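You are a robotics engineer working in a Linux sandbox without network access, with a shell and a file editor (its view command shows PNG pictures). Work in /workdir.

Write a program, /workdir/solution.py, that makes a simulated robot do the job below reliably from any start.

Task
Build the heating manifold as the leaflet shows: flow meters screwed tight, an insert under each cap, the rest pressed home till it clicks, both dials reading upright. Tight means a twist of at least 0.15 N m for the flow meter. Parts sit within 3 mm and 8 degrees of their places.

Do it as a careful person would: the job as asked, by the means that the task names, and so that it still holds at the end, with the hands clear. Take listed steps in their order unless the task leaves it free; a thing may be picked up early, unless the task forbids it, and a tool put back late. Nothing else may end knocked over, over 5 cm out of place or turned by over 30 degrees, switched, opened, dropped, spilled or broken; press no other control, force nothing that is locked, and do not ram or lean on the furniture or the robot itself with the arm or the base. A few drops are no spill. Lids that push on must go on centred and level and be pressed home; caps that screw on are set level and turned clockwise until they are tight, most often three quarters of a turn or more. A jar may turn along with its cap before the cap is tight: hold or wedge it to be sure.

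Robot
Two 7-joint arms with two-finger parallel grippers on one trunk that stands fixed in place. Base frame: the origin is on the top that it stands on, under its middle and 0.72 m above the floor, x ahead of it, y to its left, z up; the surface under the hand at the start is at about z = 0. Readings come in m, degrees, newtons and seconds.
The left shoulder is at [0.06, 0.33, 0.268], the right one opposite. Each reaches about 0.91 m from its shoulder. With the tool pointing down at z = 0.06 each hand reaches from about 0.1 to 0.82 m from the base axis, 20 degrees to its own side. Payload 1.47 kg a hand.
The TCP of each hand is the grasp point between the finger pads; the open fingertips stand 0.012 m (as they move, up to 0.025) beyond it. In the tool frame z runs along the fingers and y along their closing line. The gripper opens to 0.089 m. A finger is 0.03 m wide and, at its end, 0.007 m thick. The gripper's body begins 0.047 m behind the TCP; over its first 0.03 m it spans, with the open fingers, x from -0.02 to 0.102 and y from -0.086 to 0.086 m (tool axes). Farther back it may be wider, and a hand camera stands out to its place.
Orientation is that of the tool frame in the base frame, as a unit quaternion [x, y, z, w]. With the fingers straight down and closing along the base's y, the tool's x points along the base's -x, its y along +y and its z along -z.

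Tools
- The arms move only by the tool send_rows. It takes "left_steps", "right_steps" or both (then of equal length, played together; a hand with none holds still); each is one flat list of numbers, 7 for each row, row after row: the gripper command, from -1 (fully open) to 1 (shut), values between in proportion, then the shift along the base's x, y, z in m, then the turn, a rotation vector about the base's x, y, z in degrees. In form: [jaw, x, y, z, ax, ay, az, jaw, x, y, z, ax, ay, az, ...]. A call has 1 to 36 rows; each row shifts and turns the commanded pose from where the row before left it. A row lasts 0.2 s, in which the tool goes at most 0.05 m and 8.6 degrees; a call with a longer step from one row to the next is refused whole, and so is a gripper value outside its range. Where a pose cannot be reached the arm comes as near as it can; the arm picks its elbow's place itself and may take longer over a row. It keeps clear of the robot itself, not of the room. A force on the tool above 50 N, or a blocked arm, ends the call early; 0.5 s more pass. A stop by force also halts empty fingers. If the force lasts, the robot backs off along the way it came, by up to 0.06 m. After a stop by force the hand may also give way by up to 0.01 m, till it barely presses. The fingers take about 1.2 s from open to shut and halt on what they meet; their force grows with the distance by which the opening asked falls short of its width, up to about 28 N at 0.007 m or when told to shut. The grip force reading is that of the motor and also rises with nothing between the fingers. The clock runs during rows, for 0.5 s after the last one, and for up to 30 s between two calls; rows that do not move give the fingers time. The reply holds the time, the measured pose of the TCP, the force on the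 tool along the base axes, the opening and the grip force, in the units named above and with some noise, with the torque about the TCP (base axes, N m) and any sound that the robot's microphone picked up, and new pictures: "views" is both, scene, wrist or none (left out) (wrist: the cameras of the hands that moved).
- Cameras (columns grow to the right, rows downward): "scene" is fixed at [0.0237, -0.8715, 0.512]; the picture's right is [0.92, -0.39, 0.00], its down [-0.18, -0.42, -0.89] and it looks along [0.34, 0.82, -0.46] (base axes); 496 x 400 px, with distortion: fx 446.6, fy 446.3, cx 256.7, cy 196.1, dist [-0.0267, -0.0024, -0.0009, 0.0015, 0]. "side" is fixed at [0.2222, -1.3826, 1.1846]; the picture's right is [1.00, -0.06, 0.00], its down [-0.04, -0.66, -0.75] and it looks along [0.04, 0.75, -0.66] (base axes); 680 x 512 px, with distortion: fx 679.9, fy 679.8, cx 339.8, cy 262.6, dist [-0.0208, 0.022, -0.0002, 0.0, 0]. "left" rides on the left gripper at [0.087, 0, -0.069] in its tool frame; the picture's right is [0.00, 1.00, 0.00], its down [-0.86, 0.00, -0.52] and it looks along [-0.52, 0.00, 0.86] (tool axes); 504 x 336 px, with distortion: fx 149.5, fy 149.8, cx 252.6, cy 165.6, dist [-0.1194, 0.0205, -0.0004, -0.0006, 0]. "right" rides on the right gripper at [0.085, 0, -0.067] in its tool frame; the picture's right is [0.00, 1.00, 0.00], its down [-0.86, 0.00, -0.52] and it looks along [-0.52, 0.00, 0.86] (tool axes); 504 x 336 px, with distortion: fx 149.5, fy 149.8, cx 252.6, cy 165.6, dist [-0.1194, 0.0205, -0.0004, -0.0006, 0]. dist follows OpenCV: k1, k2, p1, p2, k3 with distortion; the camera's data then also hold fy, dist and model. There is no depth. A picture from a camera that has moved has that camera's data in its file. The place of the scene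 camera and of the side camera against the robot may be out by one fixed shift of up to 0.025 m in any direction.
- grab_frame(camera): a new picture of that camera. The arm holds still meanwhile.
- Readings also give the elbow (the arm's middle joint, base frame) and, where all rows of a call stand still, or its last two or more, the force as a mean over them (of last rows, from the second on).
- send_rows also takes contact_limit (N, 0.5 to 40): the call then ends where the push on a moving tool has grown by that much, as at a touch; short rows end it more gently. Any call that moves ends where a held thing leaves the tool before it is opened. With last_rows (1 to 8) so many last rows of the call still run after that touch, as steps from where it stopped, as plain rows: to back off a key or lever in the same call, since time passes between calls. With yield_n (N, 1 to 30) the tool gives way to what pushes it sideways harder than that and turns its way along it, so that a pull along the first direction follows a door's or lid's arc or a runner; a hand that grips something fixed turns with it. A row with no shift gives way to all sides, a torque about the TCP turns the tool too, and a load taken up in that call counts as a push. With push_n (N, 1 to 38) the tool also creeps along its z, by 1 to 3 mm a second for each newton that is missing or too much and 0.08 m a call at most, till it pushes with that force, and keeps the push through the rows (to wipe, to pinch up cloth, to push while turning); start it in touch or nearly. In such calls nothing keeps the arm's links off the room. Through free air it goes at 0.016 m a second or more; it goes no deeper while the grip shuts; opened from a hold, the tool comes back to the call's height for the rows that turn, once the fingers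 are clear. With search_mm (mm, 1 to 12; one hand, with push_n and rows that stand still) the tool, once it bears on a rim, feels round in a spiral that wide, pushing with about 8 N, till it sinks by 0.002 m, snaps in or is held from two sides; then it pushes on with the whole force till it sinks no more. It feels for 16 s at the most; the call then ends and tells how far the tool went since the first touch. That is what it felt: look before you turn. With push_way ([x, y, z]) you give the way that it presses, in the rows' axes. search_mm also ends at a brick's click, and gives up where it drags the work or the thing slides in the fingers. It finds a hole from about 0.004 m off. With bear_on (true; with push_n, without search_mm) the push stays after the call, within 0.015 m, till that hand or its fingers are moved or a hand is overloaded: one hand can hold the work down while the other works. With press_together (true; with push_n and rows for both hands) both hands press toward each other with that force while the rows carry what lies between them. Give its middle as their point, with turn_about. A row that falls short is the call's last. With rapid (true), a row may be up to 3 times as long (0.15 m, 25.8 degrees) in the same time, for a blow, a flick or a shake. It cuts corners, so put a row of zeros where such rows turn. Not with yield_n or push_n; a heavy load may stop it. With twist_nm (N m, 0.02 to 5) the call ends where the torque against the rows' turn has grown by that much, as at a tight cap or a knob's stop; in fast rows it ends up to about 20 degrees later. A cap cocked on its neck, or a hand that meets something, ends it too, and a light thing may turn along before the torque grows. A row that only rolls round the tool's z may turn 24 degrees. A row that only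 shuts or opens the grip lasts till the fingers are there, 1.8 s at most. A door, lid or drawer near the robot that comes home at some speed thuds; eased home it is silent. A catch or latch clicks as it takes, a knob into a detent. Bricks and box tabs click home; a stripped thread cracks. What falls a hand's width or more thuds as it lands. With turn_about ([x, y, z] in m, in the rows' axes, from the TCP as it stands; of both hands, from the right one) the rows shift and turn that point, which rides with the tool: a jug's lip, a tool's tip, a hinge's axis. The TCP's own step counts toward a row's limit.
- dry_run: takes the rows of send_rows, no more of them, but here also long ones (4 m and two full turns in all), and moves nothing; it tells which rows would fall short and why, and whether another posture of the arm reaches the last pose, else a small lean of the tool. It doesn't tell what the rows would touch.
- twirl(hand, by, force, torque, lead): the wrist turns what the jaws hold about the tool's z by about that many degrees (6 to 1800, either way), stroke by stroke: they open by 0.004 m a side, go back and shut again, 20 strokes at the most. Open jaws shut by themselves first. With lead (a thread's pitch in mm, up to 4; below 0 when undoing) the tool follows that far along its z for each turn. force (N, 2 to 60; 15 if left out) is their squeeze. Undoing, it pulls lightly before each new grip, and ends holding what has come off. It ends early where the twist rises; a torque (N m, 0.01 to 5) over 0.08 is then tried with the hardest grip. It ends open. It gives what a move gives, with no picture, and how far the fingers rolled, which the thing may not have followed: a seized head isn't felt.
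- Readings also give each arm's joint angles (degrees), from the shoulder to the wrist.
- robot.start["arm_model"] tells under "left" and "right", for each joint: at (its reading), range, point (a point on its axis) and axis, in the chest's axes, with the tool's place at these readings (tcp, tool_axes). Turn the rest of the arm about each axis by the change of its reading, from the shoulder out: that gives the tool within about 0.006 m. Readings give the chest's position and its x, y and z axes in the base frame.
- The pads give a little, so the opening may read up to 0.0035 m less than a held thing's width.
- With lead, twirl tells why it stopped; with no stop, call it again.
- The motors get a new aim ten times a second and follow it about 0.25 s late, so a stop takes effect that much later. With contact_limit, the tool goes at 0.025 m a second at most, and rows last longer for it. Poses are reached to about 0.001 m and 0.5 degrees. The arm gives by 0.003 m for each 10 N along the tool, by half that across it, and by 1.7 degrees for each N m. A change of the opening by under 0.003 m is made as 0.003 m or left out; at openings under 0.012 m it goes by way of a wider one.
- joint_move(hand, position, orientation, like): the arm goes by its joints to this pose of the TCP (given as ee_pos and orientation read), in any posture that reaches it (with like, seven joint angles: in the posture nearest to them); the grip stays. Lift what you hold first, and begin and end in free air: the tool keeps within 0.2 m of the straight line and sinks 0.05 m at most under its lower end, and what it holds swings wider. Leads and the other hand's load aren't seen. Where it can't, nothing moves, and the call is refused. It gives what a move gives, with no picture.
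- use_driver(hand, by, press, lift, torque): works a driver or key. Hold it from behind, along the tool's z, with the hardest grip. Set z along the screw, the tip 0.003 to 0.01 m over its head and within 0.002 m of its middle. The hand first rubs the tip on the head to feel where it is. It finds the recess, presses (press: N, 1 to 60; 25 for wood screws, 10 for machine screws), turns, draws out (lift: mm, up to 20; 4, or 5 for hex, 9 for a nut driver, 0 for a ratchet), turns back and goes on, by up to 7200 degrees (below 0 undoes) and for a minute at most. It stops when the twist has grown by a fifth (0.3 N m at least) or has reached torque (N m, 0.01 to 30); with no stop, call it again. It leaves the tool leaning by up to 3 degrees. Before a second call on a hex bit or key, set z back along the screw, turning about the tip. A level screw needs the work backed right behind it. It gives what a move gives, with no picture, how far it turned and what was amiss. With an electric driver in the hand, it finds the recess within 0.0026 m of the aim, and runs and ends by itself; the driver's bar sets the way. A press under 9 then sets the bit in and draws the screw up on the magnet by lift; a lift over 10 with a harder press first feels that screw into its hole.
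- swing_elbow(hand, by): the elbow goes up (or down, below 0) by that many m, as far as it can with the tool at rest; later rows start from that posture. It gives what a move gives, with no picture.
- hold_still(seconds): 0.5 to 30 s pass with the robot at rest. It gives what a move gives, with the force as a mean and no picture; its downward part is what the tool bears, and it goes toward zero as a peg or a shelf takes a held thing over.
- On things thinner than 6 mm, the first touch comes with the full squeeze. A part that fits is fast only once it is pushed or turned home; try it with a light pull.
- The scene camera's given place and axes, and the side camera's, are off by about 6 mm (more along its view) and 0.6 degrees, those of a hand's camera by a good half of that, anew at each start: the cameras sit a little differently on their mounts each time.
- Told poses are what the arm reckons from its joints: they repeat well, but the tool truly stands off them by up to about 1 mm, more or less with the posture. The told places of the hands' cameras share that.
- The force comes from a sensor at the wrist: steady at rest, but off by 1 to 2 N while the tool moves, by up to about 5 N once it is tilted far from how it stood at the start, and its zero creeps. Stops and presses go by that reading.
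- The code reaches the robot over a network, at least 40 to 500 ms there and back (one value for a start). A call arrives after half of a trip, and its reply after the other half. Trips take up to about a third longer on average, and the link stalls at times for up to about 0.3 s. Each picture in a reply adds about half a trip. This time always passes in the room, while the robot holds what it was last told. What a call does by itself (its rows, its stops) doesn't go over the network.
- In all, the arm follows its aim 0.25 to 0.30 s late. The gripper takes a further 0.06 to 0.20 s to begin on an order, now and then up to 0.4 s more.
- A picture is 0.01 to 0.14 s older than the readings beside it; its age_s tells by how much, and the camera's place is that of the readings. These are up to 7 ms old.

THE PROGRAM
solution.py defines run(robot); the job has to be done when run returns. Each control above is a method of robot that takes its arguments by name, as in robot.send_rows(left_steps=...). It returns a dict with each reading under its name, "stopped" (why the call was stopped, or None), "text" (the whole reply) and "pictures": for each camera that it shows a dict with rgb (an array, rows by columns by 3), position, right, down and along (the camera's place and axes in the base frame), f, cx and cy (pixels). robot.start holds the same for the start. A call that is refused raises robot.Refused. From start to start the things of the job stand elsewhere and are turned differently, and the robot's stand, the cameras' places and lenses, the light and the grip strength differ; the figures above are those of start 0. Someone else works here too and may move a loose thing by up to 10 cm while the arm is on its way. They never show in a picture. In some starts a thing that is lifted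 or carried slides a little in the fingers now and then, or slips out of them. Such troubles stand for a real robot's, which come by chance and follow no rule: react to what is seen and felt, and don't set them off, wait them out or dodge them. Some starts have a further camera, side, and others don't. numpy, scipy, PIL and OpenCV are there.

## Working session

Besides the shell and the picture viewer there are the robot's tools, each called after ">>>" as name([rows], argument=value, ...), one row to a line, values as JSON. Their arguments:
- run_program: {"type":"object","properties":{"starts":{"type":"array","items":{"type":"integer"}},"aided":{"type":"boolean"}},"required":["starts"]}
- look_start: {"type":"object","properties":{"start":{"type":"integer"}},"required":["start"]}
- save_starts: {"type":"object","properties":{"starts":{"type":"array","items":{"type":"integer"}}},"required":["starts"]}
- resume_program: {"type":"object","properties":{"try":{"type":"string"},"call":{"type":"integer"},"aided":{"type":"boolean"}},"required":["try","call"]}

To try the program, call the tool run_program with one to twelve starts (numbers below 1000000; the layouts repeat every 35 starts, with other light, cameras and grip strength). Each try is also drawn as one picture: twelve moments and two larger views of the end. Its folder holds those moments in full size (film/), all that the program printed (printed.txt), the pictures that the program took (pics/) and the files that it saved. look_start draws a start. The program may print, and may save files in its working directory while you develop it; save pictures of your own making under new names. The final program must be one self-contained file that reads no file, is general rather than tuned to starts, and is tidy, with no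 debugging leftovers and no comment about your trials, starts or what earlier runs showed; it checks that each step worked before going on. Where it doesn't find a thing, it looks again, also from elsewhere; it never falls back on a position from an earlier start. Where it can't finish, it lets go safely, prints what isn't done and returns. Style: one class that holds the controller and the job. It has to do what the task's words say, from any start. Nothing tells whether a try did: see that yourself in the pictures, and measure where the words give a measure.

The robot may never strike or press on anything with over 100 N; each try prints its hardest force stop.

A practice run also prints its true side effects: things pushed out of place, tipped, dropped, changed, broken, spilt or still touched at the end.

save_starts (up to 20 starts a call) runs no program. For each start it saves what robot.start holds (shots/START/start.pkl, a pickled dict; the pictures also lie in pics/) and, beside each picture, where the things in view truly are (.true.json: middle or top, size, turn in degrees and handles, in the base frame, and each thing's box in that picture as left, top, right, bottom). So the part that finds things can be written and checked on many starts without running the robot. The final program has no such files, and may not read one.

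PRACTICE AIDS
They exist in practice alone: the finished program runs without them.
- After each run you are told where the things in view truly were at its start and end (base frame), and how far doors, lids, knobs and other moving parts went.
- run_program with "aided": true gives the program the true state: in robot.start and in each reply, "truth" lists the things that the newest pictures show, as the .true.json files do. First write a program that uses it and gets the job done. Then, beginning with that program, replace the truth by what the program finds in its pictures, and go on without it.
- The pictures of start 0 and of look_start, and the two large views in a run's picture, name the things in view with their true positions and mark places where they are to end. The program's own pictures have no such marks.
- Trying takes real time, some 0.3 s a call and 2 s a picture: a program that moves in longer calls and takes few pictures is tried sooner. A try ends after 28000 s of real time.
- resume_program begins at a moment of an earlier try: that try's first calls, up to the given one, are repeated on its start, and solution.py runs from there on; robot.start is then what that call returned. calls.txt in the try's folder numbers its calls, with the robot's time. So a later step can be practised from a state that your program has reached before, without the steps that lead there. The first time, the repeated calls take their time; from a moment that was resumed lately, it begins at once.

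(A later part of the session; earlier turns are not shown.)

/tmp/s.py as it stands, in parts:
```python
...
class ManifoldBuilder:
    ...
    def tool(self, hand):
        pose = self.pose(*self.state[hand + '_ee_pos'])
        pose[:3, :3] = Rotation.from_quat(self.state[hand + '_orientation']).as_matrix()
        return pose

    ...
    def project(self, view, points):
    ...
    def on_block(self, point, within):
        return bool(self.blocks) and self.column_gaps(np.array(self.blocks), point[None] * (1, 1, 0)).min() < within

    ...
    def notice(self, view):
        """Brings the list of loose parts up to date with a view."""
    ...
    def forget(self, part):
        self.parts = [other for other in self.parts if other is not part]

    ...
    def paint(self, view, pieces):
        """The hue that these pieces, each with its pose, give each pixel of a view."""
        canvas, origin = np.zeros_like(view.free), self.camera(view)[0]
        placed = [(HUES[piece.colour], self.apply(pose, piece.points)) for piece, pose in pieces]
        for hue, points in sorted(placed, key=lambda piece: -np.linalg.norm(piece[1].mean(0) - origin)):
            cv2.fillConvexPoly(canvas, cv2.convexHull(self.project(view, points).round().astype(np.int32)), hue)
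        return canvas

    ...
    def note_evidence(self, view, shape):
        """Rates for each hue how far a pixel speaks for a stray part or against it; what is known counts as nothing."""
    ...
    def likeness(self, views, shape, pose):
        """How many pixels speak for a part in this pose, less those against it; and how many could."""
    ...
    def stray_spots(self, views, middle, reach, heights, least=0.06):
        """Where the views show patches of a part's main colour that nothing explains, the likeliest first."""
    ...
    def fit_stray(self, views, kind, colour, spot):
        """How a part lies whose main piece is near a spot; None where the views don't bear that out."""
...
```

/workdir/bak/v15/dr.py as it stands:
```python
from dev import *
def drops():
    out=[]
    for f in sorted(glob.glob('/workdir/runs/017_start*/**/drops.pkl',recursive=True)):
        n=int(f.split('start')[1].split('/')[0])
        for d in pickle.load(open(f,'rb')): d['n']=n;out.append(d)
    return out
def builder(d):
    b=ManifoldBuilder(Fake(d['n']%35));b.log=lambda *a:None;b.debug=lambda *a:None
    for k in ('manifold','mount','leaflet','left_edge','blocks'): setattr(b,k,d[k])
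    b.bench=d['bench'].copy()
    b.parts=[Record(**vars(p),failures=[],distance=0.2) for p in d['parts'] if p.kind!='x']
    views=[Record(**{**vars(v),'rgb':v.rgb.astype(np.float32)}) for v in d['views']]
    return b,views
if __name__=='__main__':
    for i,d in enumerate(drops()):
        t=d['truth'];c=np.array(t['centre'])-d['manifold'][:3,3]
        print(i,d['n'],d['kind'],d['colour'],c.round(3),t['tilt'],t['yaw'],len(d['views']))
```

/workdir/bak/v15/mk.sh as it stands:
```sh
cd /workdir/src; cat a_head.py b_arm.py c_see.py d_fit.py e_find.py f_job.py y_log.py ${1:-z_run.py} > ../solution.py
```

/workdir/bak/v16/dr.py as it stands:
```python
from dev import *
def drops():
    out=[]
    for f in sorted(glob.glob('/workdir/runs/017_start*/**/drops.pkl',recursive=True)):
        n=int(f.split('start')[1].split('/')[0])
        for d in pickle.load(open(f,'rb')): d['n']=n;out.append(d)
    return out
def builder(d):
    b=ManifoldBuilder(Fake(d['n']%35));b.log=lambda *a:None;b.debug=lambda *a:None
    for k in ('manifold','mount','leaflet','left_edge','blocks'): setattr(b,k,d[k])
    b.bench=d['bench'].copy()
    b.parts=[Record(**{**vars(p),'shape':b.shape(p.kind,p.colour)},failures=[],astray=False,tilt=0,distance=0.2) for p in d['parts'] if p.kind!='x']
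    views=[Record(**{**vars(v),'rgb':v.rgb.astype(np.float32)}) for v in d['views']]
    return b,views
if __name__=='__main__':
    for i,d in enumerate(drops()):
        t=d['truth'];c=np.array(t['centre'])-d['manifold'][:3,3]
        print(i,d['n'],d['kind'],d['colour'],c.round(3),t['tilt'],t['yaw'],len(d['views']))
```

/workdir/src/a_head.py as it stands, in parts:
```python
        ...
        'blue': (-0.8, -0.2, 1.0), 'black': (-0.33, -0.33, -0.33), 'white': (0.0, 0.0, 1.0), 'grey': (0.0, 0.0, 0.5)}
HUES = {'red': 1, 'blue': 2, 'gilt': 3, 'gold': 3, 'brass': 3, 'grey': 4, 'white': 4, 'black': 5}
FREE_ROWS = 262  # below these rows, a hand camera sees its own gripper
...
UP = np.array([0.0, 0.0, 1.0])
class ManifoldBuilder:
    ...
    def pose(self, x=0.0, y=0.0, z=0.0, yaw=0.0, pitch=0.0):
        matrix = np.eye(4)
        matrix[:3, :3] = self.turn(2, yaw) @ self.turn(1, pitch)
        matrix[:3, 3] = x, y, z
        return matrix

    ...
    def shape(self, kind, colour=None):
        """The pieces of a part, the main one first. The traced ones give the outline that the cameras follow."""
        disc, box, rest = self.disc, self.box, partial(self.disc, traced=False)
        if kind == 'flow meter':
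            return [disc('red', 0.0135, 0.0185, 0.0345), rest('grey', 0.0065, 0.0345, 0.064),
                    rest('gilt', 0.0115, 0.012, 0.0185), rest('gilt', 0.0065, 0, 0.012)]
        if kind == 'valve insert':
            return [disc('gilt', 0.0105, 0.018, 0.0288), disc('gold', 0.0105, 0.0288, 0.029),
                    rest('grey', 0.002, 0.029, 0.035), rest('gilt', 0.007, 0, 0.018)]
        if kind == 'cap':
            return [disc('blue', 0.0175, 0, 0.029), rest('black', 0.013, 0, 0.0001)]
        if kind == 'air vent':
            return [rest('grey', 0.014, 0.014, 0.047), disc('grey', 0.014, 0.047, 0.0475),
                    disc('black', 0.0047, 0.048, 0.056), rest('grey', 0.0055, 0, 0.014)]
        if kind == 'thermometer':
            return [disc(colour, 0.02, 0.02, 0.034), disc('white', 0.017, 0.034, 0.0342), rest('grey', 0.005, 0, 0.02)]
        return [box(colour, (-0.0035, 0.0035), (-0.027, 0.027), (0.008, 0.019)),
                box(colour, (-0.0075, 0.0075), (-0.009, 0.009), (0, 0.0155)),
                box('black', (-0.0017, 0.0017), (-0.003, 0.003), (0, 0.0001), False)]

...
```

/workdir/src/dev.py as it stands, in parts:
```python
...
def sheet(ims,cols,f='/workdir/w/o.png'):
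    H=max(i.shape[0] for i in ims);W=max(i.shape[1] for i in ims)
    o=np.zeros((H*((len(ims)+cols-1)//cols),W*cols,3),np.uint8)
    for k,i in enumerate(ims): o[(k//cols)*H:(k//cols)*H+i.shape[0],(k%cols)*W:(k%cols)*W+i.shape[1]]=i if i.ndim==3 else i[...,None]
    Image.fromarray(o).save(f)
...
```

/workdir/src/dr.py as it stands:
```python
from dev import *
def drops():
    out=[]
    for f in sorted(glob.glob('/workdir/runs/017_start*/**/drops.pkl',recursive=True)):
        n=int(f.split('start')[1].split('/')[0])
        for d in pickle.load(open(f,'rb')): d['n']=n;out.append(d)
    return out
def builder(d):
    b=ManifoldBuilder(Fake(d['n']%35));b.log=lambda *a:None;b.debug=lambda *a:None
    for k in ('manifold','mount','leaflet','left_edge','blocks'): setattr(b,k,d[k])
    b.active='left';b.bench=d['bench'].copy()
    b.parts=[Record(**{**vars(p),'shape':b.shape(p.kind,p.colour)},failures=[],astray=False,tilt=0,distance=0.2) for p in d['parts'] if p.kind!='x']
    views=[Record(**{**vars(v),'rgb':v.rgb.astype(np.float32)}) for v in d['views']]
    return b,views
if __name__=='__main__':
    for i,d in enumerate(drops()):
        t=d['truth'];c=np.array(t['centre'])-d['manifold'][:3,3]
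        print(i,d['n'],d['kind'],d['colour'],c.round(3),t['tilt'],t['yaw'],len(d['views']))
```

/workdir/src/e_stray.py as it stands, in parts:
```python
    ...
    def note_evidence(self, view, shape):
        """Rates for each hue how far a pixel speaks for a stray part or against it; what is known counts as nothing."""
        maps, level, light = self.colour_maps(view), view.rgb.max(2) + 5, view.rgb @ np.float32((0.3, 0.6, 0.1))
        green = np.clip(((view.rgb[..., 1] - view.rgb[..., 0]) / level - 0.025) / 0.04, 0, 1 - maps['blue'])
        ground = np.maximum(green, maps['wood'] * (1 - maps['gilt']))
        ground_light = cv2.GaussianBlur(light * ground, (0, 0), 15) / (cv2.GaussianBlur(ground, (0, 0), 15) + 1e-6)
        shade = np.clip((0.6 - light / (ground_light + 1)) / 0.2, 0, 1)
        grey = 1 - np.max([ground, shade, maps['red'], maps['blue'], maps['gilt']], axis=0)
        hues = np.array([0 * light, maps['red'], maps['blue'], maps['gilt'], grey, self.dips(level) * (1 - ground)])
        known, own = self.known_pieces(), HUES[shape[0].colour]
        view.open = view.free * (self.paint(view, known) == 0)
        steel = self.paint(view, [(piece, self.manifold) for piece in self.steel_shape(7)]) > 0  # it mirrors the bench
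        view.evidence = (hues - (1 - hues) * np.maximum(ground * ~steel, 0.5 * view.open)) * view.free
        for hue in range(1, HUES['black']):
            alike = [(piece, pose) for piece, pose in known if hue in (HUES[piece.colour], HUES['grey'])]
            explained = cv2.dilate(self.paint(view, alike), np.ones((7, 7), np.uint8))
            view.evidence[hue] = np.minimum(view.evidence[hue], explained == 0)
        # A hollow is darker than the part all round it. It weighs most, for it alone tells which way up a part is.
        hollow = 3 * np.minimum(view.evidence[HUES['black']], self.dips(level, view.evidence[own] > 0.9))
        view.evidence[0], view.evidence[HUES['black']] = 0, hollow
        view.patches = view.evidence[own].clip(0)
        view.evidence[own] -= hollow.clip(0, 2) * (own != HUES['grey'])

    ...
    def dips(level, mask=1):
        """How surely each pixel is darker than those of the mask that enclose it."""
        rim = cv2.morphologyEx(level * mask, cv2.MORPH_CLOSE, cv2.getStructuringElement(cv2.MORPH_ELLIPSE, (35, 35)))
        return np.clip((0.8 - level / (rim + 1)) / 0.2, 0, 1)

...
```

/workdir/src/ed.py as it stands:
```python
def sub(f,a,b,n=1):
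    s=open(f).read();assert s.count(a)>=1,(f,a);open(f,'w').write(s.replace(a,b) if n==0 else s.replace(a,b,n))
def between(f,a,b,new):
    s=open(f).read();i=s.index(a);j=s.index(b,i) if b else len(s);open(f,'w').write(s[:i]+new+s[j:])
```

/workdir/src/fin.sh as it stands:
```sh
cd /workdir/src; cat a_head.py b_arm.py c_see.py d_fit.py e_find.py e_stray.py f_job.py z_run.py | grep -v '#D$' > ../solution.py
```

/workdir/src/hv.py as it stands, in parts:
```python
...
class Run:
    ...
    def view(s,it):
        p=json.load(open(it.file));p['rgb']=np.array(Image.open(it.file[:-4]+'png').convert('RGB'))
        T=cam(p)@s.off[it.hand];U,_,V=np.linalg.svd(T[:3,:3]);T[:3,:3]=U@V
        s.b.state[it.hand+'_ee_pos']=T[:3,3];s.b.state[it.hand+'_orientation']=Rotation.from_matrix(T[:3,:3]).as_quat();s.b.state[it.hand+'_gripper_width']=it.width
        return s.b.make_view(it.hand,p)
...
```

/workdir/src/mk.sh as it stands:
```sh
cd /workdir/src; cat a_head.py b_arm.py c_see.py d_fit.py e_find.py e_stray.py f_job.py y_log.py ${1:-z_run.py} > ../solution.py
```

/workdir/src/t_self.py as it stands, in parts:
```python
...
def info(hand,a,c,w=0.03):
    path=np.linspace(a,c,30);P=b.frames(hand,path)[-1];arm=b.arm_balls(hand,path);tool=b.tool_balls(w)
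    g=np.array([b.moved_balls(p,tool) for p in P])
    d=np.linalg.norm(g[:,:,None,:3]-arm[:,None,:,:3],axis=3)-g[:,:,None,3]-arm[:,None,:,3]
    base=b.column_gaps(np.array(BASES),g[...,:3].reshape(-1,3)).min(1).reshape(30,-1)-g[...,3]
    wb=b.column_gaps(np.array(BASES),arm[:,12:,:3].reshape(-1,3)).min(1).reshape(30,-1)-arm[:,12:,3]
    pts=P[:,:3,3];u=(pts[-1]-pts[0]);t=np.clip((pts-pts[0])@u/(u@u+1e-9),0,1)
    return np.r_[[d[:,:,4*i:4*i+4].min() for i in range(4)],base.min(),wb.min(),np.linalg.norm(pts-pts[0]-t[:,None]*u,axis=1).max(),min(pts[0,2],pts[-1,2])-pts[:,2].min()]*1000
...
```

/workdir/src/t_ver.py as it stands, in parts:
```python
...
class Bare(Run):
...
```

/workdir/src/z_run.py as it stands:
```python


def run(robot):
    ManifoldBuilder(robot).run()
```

View /workdir/w/o.png

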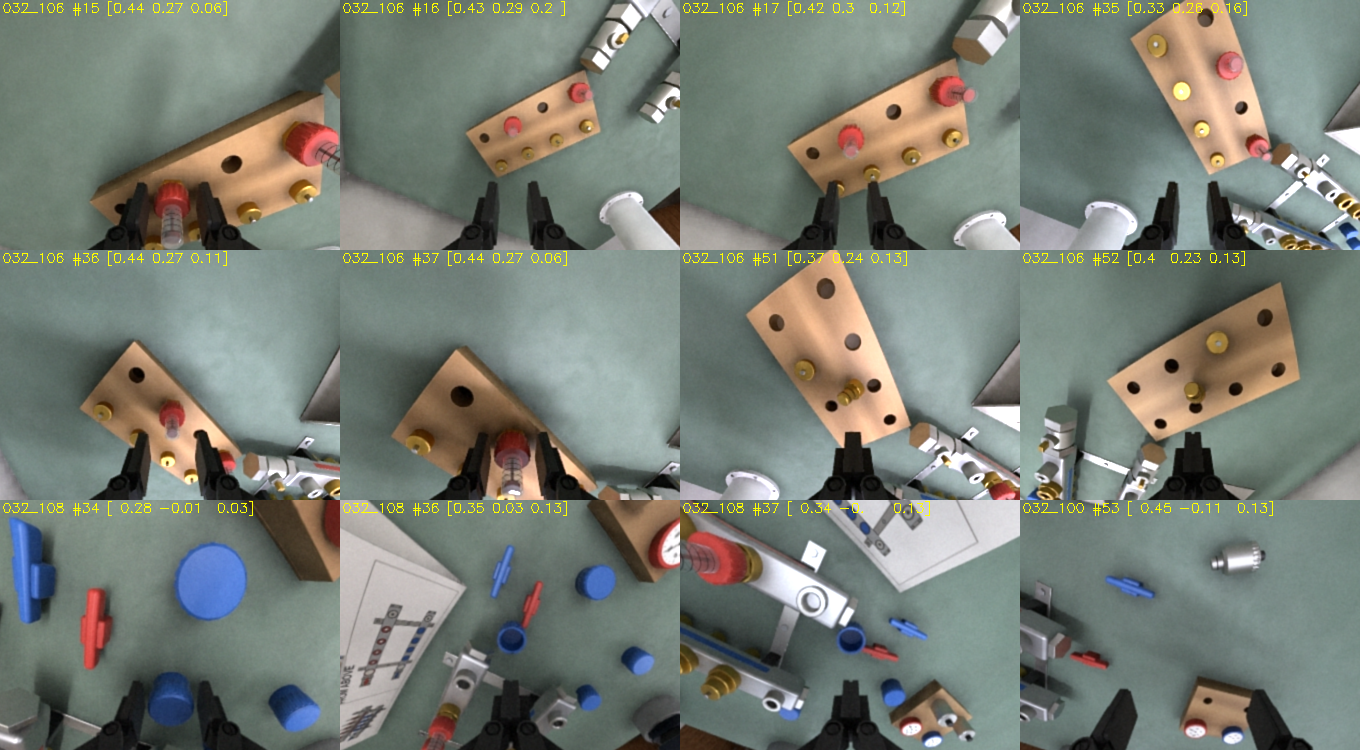

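```bash
cd /workdir/src; sh mk.sh; cat > t_106.py <<'E'
from t_ver import *
r=Bare('/workdir/runs/032_start106');b=r.b;b.log=lambda *w:None;b.active='left'
V=[r.view(it) for it in r.items[:20]]
for v in V[:10]: b.notice(v)
b.notice(V[14]);print([(p.kind[:5],p.pose[:2,3].round(3).tolist()) for p in b.parts if p.kind=='flow meter'])
me=min((p for p in b.parts if p.kind=='flow meter'),key=lambda p:np.linalg.norm(p.pose[:2,3]-(0.438,0.275)));b.forget(me)
b.log=lambda *w:print(*w)
sh=b.shape('flow meter','red')
for v in V[16:20]: b.note_evidence(v,sh)
spots=list(b.stray_spots([V[16]],V[16].tool[:3,3],0.25,[0.02],0.18));print(spots)
for m in b.stray_spots(V[16:19],spots[0],0.06,np.arange(0.01,0.11,0.008)):
    print(m,b.on_block(m,0.01));print(b.fit_stray(V[16:19],'flow meter','red',m) is not None,b.info[2]);break
print('true pose',b.likeness(V[16:19],sh,me.pose))
ims=[]
for v in V[16:19]:
    c=b.project(v,me.pose[:3,3]+0.03*UP).astype(int);w=np.s_[max(c[1]-35,0):c[1]+35,c[0]-35:c[0]+35]
    for im in (v.rgb,np.dstack([127+127*v.evidence[1]]*3),np.dstack([127+127*v.evidence[4]]*3),np.dstack([50*b.paint(v,[(p,me.pose) for p in sh])]*3)):
        ims.append(cv2.resize(np.clip(im[w],0,255).astype(np.uint8),None,fx=3,fy=3))
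sheet(ims,4)
E
python t_106.py; sh fin.sh
```

```text
[('flow ', [0.38, 0.182]), ('flow ', [0.466, 0.321]), ('flow ', [0.438, 0.275])]
[array([0.433 , 0.2795, 0.02  ])]
[0.437  0.2775 0.026 ] True
stray flow meter [0.4379 0.2741 0.0385] [214.2078   0.    ] 27 [0.436  0.2768 0.0379] [303.2053   8.0571] 57 0.0346207214378975
False [(np.float64(-591.7116272313153), np.float64(0.4384965386219697), np.float64(0.2801927646239628), np.float64(0.0135), np.float64(-12.808288943042998), np.float64(90.0)), (np.float64(-543.8428476321375), np.float64(0.4370123267141566), np.float64(0.2746106930311272), np.float64(0.0375), np.float64(300.0), np.float64(90.0)), (np.float64(-128.6157409106711), np.float64(0.43604520955321197), np.float64(0.27710769753748293), np.float64(0.02649999999999999), np.float64(237.72499277359333), np.float64(0.0)), (np.float64(-66.4385269431276), np.float64(0.43757400132307495), np.float64(0.2736688570027886), np.float64(0.05049999999999999), np.float64(303.03827169323876), np.float64(0.0)), (np.float64(26.76063784706573), np.float64(0.4378867466457089), np.float64(0.27412243102269424), np.float64(0.03849999999999999), np.float64(214.20783284436243), np.float64(0.0))]
true pose (np.float64(13.820590226144432), np.float64(1789.0))
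```

View /workdir/w/o.png

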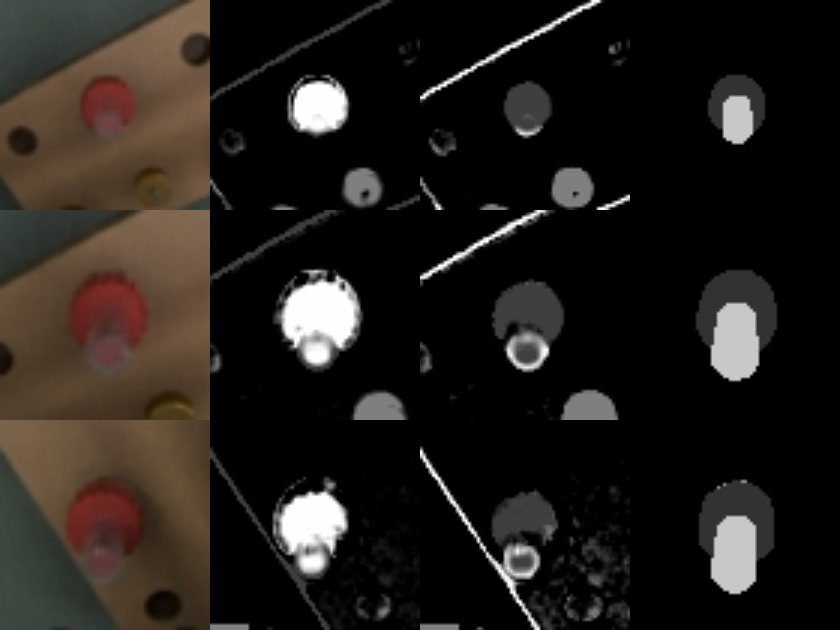

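```bash
cd /workdir/src; mkdir -p ../bak/v19 && cp [a-f]_*.py y_log.py z_run.py ../solution.py ../bak/v19/; cat t_st.py; cat t_syn.py | head -50; sh mk.sh; timeout 550 python t_st.py > /tmp/st_before.txt 2>&1; tail -40 /tmp/st_before.txt | cut -c1-150
```

```text
from dr import *
D=drops();ims=[]
idx=[int(a) for a in sys.argv[1:] if a.isdigit()] or range(len(D))
def prep(i):
    d=D[i];b,views=builder(d);t=d['truth']
    for e in D[:i]:
        if e['n']==d['n'] and e['truth']['centre'][2]>0 and np.linalg.norm(np.array(e['truth']['centre'])-t['centre'])>0.02:
            sh=b.shape(e['kind'],e['colour']);b.parts.append(Record(kind='x',shape=[b.disc(c,0.021+0.0001*k,-0.012,0.012) for k,c in enumerate([sh[0].colour])],pose=b.pose(*e['truth']['centre']),fitted=True))
    for v in views: b.note_evidence(v,b.shape(d['kind'],d['colour']))
    return d,b,views,t
if __name__=='__main__':
  for i in idx:
    if D[i]['truth']['centre'][2]<0: continue
    d,b,views,t=prep(i);c=np.array(t['centre']);sh=b.shape(d['kind'],d['colour']);t0=time.time()
    wide=[]
    for v in views[:2]:
        s=[(round(np.linalg.norm(p[:2]-c[:2])*1000),round(float(b.best),1)) for p in b.stray_spots([v],v.tool[:3,3],0.25,[0.02])]
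        wide.append(' '.join(f'{"*" if a<25 else ""}{x}' for a,x in s))
    close=views[-2:];spot=next(b.stray_spots(close,c+(0.005,-0.005,0),0.04,np.arange(0.01,0.11,0.008)),None)
    p=None if spot is None else b.fit_stray(close,d['kind'],d['colour'],spot)
    out=''
    if p:
        mid=b.apply(p.pose,(0,0,t['size'][2]/2));plain,odd,_,share=b.info
        out=f"tilt {p.tilt:.0f}/{t['tilt']} err {((mid-c)*1000).round().astype(int)} sh {share:.2f} odd {odd[0]/plain[0]:.2f} 2nd {_[-2][0]/plain[0]:.2f}"
    if not p or len(idx)<=12 or abs(p.tilt-t['tilt'])>15 or share<0.42 or np.abs(mid-c).max()>0.004 or _[-2][0]/plain[0]>0.9 or '*' not in ''.join(wide): print(i,d['kind'][:5],'|'.join(wide),'::',out,flush=True)
    if len(idx)<=12:
        for v in close:
            ims.append(draw(b,v,[([Record(**{**vars(q),'traced':True}) for q in p.shape],p.pose)] if p else [],c,half=36,sc=3.1));cv2.putText(ims[-1],str(i),(2,12),0,.45,(255,255,0),1)
            u=b.project(v,c).astype(int);e=v.evidence[HUES[sh[0].colour]]
            ims.append(cv2.warpAffine((127+127*e).astype(np.uint8),np.float32([[3.1,0,-(u[0]-36)*3.1],[0,3.1,-(u[1]-36)*3.1]]),ims[-1].shape[:2]))
  if ims: sheet(ims,8)
"""t_syn.py seed count zone: random fallen parts, planned and travelled offline"""
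from t_scene import *
seed,count,zone=int(sys.argv[1]),int(sys.argv[2]),sys.argv[3];only=[int(a) for a in sys.argv[4:]]
def make(i):
    rng=np.random.default_rng([seed,i]);n=int(rng.integers(35));r,b=scene(n)
    if b.leaflet is None: b.leaflet=b.pose(0.49,b.manifold[1,3])
    for job in b.jobs: job.seat=b.manifold@job.seat
    k=int(rng.integers(18)) if zone!='u' else int(rng.choice([0,1,2,3,4,5,6,7,4,5,12,13,16,17]))
    for j in b.jobs[:k+1]:
        p=b.loose(j)[0];src=p.pose[:2,3].copy();p.fitted=True;p.pose=j.seat
    b.forget(p);b.active='left';kind=j.kind;sh=b.shape(kind,j.colour)
    for h in MIRROR: r.joint_move(h,b.frames(h,PARKED)[-1][0][:3,3],Rotation.from_matrix(b.frames(h,PARKED)[-1][0][:3,:3]).as_quat(),PARKED)
    b.state.update(r.st)
    tilt=rng.choice(KINDS[kind].tilts[1:] if rng.random()<0.85 else [0]);cols=np.r_[b.room('left').columns,BASES]
    for attempt in range(10**6):
        if attempt==200: tilt=KINDS[kind].tilts[1]
        if attempt>600: return make(i+1000)
        xy={'c':b.manifold[:2,3]+(rng.uniform(-.04,.04),rng.uniform(-.17,.24)),'u':b.manifold[:2,3]+(rng.choice((-BAR,BAR))+rng.choice((-1,1))*rng.uniform(0.016,0.03),rng.uniform(-.17,.17)),'p':src+rng.normal(0,0.07,2),'b':np.array((0.06,rng.choice((-.33,.33))))+rng.uniform(-.13,.13,2)}[zone]
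        P=b.lying(sh,*xy,b.lying_height(sh,tilt),rng.uniform(0,360),tilt);pts=b.apply(P,np.concatenate([q.points for q in sh]))
        low=np.r_[cols[np.abs(cols[:,6]-0.0645)>0.025],cols[cols[:,5]>0.013]] if pts[:,2].max()<0.029 and 0 else cols
        if zone=='u' and pts[:,2].max()<0.029:
            low=np.array(b.columns([b.disc('brass',0.0115,0,0.029,x,y) for x in(-BAR,BAR) for y in PORTS]+[b.box('grey',(x-.017,x+.017),(y-.012,y+.012),(0,.03)) for x in(-BAR,BAR) for y in(-.11,.11)],b.manifold)+b.blocks)
            pts=np.concatenate([pts]+[b.apply(P,np.linspace(q.points[:len(q.points)//2],q.points[len(q.points)//2:],4).reshape(-1,3)) for q in sh])
        if b.column_gaps(low,pts).min()>0 and b.leaflet_gaps(pts).min()>-0.003 and xy[1]<b.left_edge and xy[0]>0: break
    part=Record(kind=kind,colour=j.colour,shape=sh,pose=P,tilt=tilt,fitted=False,astray=True,failures=[]);b.parts.append(part)
    return n,k,b,part,j,xy
if __name__=='__main__':
  bad=0;ims=[]
  for i in only or range(count):
    n,k,b,part,job,xy=make(i);t0=time.time();out=[];tilt0=part.tilt;yaw0=b.yaw(part.pose);ok=False;im=plan_view(b,xy,0.12,1000)
    for step in range(6):
        if part.tilt==0 and (p:=b.plan_pick(job,[part])): out.append(f'OK({p.cost:.0f})');ok=True;break
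        plan=b.plan_next_rescue(part)
        if plan is None: out.append('NONE');break
        y,l,of,dp=plan.style;out.append(f'{plan.hand[0]}{y}/{l}/{of*1000:.0f}/{dp*1000:.0f}>{plan.job.tilt:.0f}({plan.cost:.0f})')
        b.take_over(plan.hand);b.state[plan.hand+'_gripper_width']=b.robot.st[plan.hand+'_gripper_width']=plan.width
        if not b.travel(plan.hand,plan.joints,plan.hover): out.append('NOWAY');part.failures.append((plan.hand,plan.pose));continue
        o=min(b.place_options(plan.hand,plan.job,part,plan.hold,plan.grip),key=lambda o:o.cost+0.05*np.linalg.norm(o.joints-plan.joints))
        P=o.pose@plan.hold;tilt=min(KINDS[part.kind].tilts,key=lambda t:abs(t-plan.job.tilt+1))
        part.tilt=tilt;part.pose=b.lying(part.shape,*b.apply(P,part.shape[0].points.mean(0))[:2],b.lying_height(part.shape,tilt),b.yaw(P),tilt)
    bad+=not ok
    if not ok or only or 'NOWAY' in out:
        print(i,n,k,part.kind[:5],tilt0,xy.round(3),((xy-b.manifold[:2,3])*1000).round().astype(int),round(yaw0),' '.join(out),f'{time.time()-t0:.0f}s',flush=True)
        cv2.putText(im,f'{i} {part.kind[:5]} {tilt0}',(3,16),0,.5,(255,255,0),1);ims.append(im)
  print(zone,'bad',bad,'of',count)
  if ims: sheet(ims[:24],6,f'/workdir/w/syn_{zone}.png')
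12 handl *0.4|*0.5 :: tilt 180/180 err [ 0  0 -1] sh 0.38 odd 1.00 2nd 0.93
20 valve *0.5|*0.5 :: tilt 78/59 err [ 1 -1  1] sh 0.44 odd 1.11 2nd 0.87
22 flow  *0.8|*0.8 :: tilt 0/0 err [ 0 -1 -7] sh 1.24 odd 12.65 2nd 0.58
28 air v 0.7 *0.4|0.8 *0.5 0.3 :: tilt 90/90 err [0 0 0] sh 0.38 odd 1.07 2nd 0.07
30 cap *0.6 0.6 0.5|0.7 *0.7 0.5 :: tilt 180/180 err [-39 -46  -1] sh 1.62 odd 1.00 2nd -0.08
33 valve *0.4|*0.5 :: tilt 78/79 err [0 0 0] sh 0.34 odd 1.02 2nd 0.75
35 valve | :: tilt 126/126 err [-1 -2  0] sh 0.37 odd 1.01 2nd 0.95
43 cap *0.9 0.6|*0.9 0.6 :: tilt 90/90 err [0 1 0] sh 0.91 odd 1.05 2nd 0.97
44 cap *0.9 0.6|*0.9 :: tilt 0/0 err [1 1 0] sh 1.00 odd 1.00 2nd 0.92
46 valve *0.4|*0.4 :: tilt 78/78 err [ 1  1 -1] sh 0.56 odd 1.00 2nd 0.91
49 flow  |*0.5 :: tilt 90/91 err [1 0 1] sh 0.38 odd 1.03 2nd -1.20
```

```bash
cd /workdir/src; python - <<'E'
from ed import sub
sub('a_head.py',"rest('grey', 0.0065, 0.0345, 0.064)","rest('glass', 0.0065, 0.0345, 0.064)")
sub('a_head.py',"'white': 4, 'black': 5}","'white': 4, 'black': 5, 'glass': 6}")
S='e_stray.py'
sub(S,"""        hues = np.array([0 * light, maps['red'], maps['blue'], maps['gilt'], grey, self.dips(level) * (1 - ground)])
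""","""        glass = np.minimum(grey + maps['red'], 1)  # a sight glass lets its red head and float show through
        black = self.dips(level) * (1 - ground)
        hues = np.array([0 * light, maps['red'], maps['blue'], maps['gilt'], grey, black, glass])
""")
sub(S,"""        for hue in range(1, HUES['black']):
            alike = [(piece, pose) for piece, pose in known if hue in (HUES[piece.colour], HUES['grey'])]
            explained""","""        for colour in ('red', 'blue', 'gilt', 'grey', 'glass'):
            hue, plain = HUES[colour], colour in ('grey', 'glass')
            alike = [(piece, pose) for piece, pose in known if plain or HUES[piece.colour] in (hue, HUES['glass'])]
            explained""")
E
sh mk.sh; python t_106.py | cut -c1-200; python - <<'E'
import sys;sys.path.insert(0,'/workdir/src')
from dr import *
print([i for i,d in enumerate(drops()) if d['kind']=='flow meter'])
E
timeout 500 python t_st.py > /tmp/st_after.txt 2>&1; diff /tmp/st_before.txt /tmp/st_after.txt | cut -c1-150
```

```text
[('flow ', [0.38, 0.182]), ('flow ', [0.466, 0.321]), ('flow ', [0.438, 0.275])]
[array([0.433 , 0.2795, 0.02  ])]
[0.437  0.2775 0.026 ] True
stray flow meter [0.4377 0.2729 0.0385] [315.   0.] 854 [0.4362 0.2744 0.0377] [300.632    6.4502] 905 0.48202093897381115
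True [(np.float64(-229.524849509418), np.float64(0.4369606709403874), np.float64(0.27572534390735104), np.float64(0.0375), np.float64(300.3610717362796), np.float64(90.0)), (np.float64(-224.0041799226
true pose (np.float64(794.895325704794), np.float64(1789.0))
[9, 10, 11, 22, 23, 24, 36, 37, 38, 49, 50, 51]
3c3
< 22 flow  *0.8|*0.8 :: tilt 0/0 err [ 0 -1 -7] sh 1.24 odd 12.65 2nd 0.58
---
> 22 flow  *0.8|*0.8 :: tilt 0/0 err [ 0 -1 -7] sh 1.24 odd 12.66 2nd 0.58
11c11
< 49 flow  |*0.5 :: tilt 90/91 err [1 0 1] sh 0.38 odd 1.03 2nd -1.20
---
> 49 flow  |*0.5 :: tilt 90/91 err [1 0 1] sh 0.36 odd 1.01 2nd -0.87
```

```bash
cd /workdir/src; python t_st.py 9 10 11 22 23 24 36 37 38 49 50 51 | cut -c1-120
```

```text
9 flow  *0.4|*0.5 :: tilt 90/90 err [ 0  1 -1] sh 0.73 odd 1.00 2nd 0.09
10 flow  *0.6|*0.6 :: tilt 63/67 err [-1  1  0] sh 0.61 odd 1.29 2nd 0.71
11 flow  *0.5|*0.5 :: tilt 90/91 err [0 1 1] sh 0.65 odd 1.00 2nd 0.43
22 flow  *0.8|*0.8 :: tilt 0/0 err [ 0 -1 -7] sh 1.24 odd 12.66 2nd 0.58
23 flow  |*0.4 :: tilt 90/90 err [ 0  1 -1] sh 0.58 odd 1.00 2nd -0.09
24 flow  *0.5|*0.5 :: tilt 90/90 err [ 0 -1 -1] sh 0.53 odd 1.06 2nd 0.56
36 flow  *0.4|*0.4 :: tilt 90/90 err [ 0 -1 -1] sh 0.51 odd 1.00 2nd 0.03
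37 flow  *0.5|*0.5 :: tilt 90/90 err [ 0 -1 -1] sh 0.62 odd 1.00 2nd 0.02
38 flow  *0.4 0.2 0.2|*0.4 0.2 :: tilt 90/90 err [-1 -1 -1] sh 0.46 odd 1.03 2nd 0.25
49 flow  |*0.5 :: tilt 90/91 err [1 0 1] sh 0.36 odd 1.01 2nd -0.87
50 flow  *0.5|*0.5 :: tilt 90/90 err [-1 -1 -1] sh 0.63 odd 1.04 2nd -0.07
51 flow  *0.5|*0.5 :: tilt 90/90 err [ 1  0 -1] sh 0.56 odd 1.06 2nd 0.38
```

View /workdir/w/o.png

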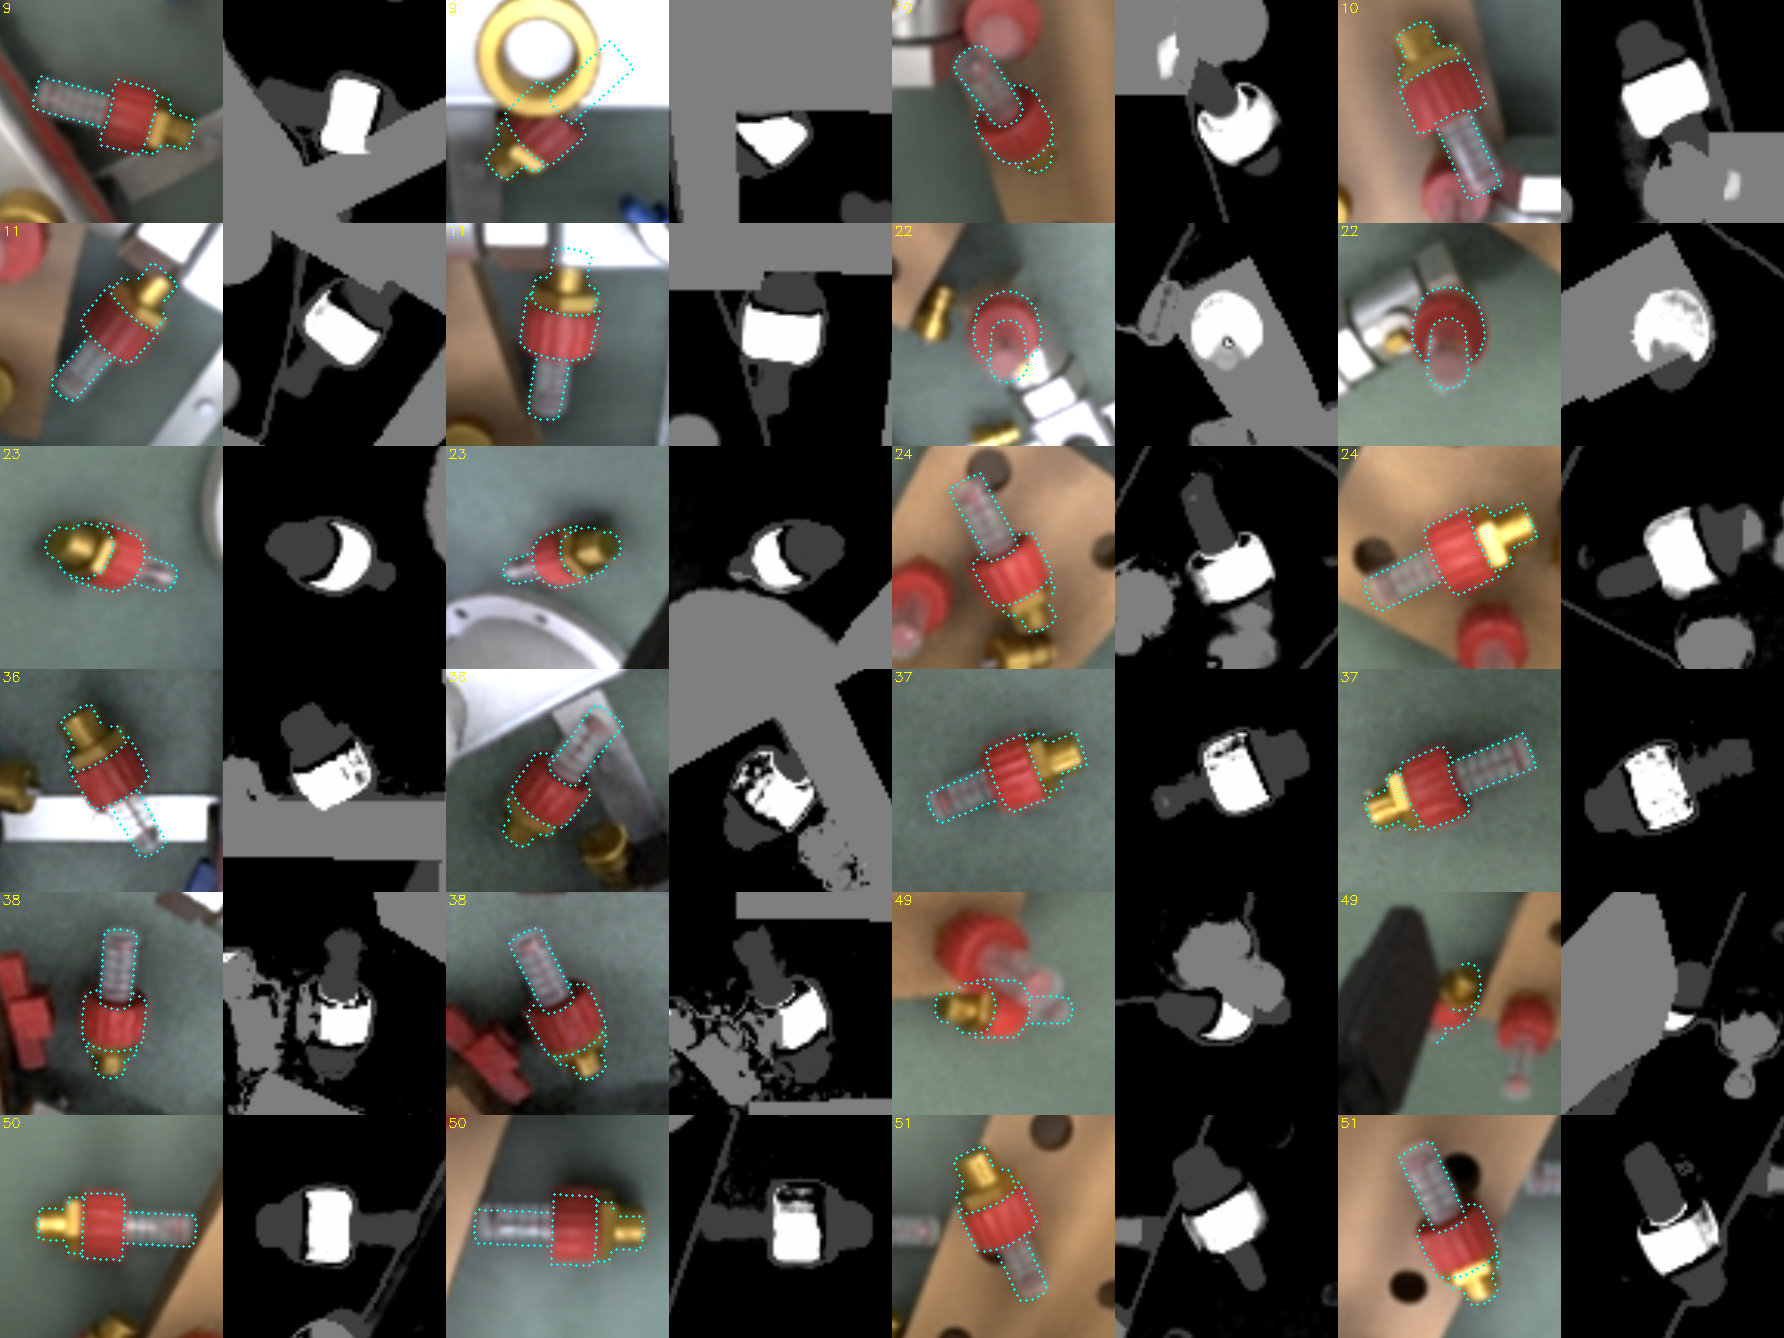

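```bash
cd /workdir/src; sh fin.sh; python lint.py ../solution.py; awk 'length>120{print FNR": "length}' ../solution.py; grep -c "#D" ../solution.py; md5sum ../solution.py; mkdir -p ../bak/v20 && cp [a-f]_*.py y_log.py z_run.py ../solution.py ../bak/v20/
```

```text
dups set() methods 133
0
cb558da744b858ee6e796b6b15ee7832  ../solution.py
```

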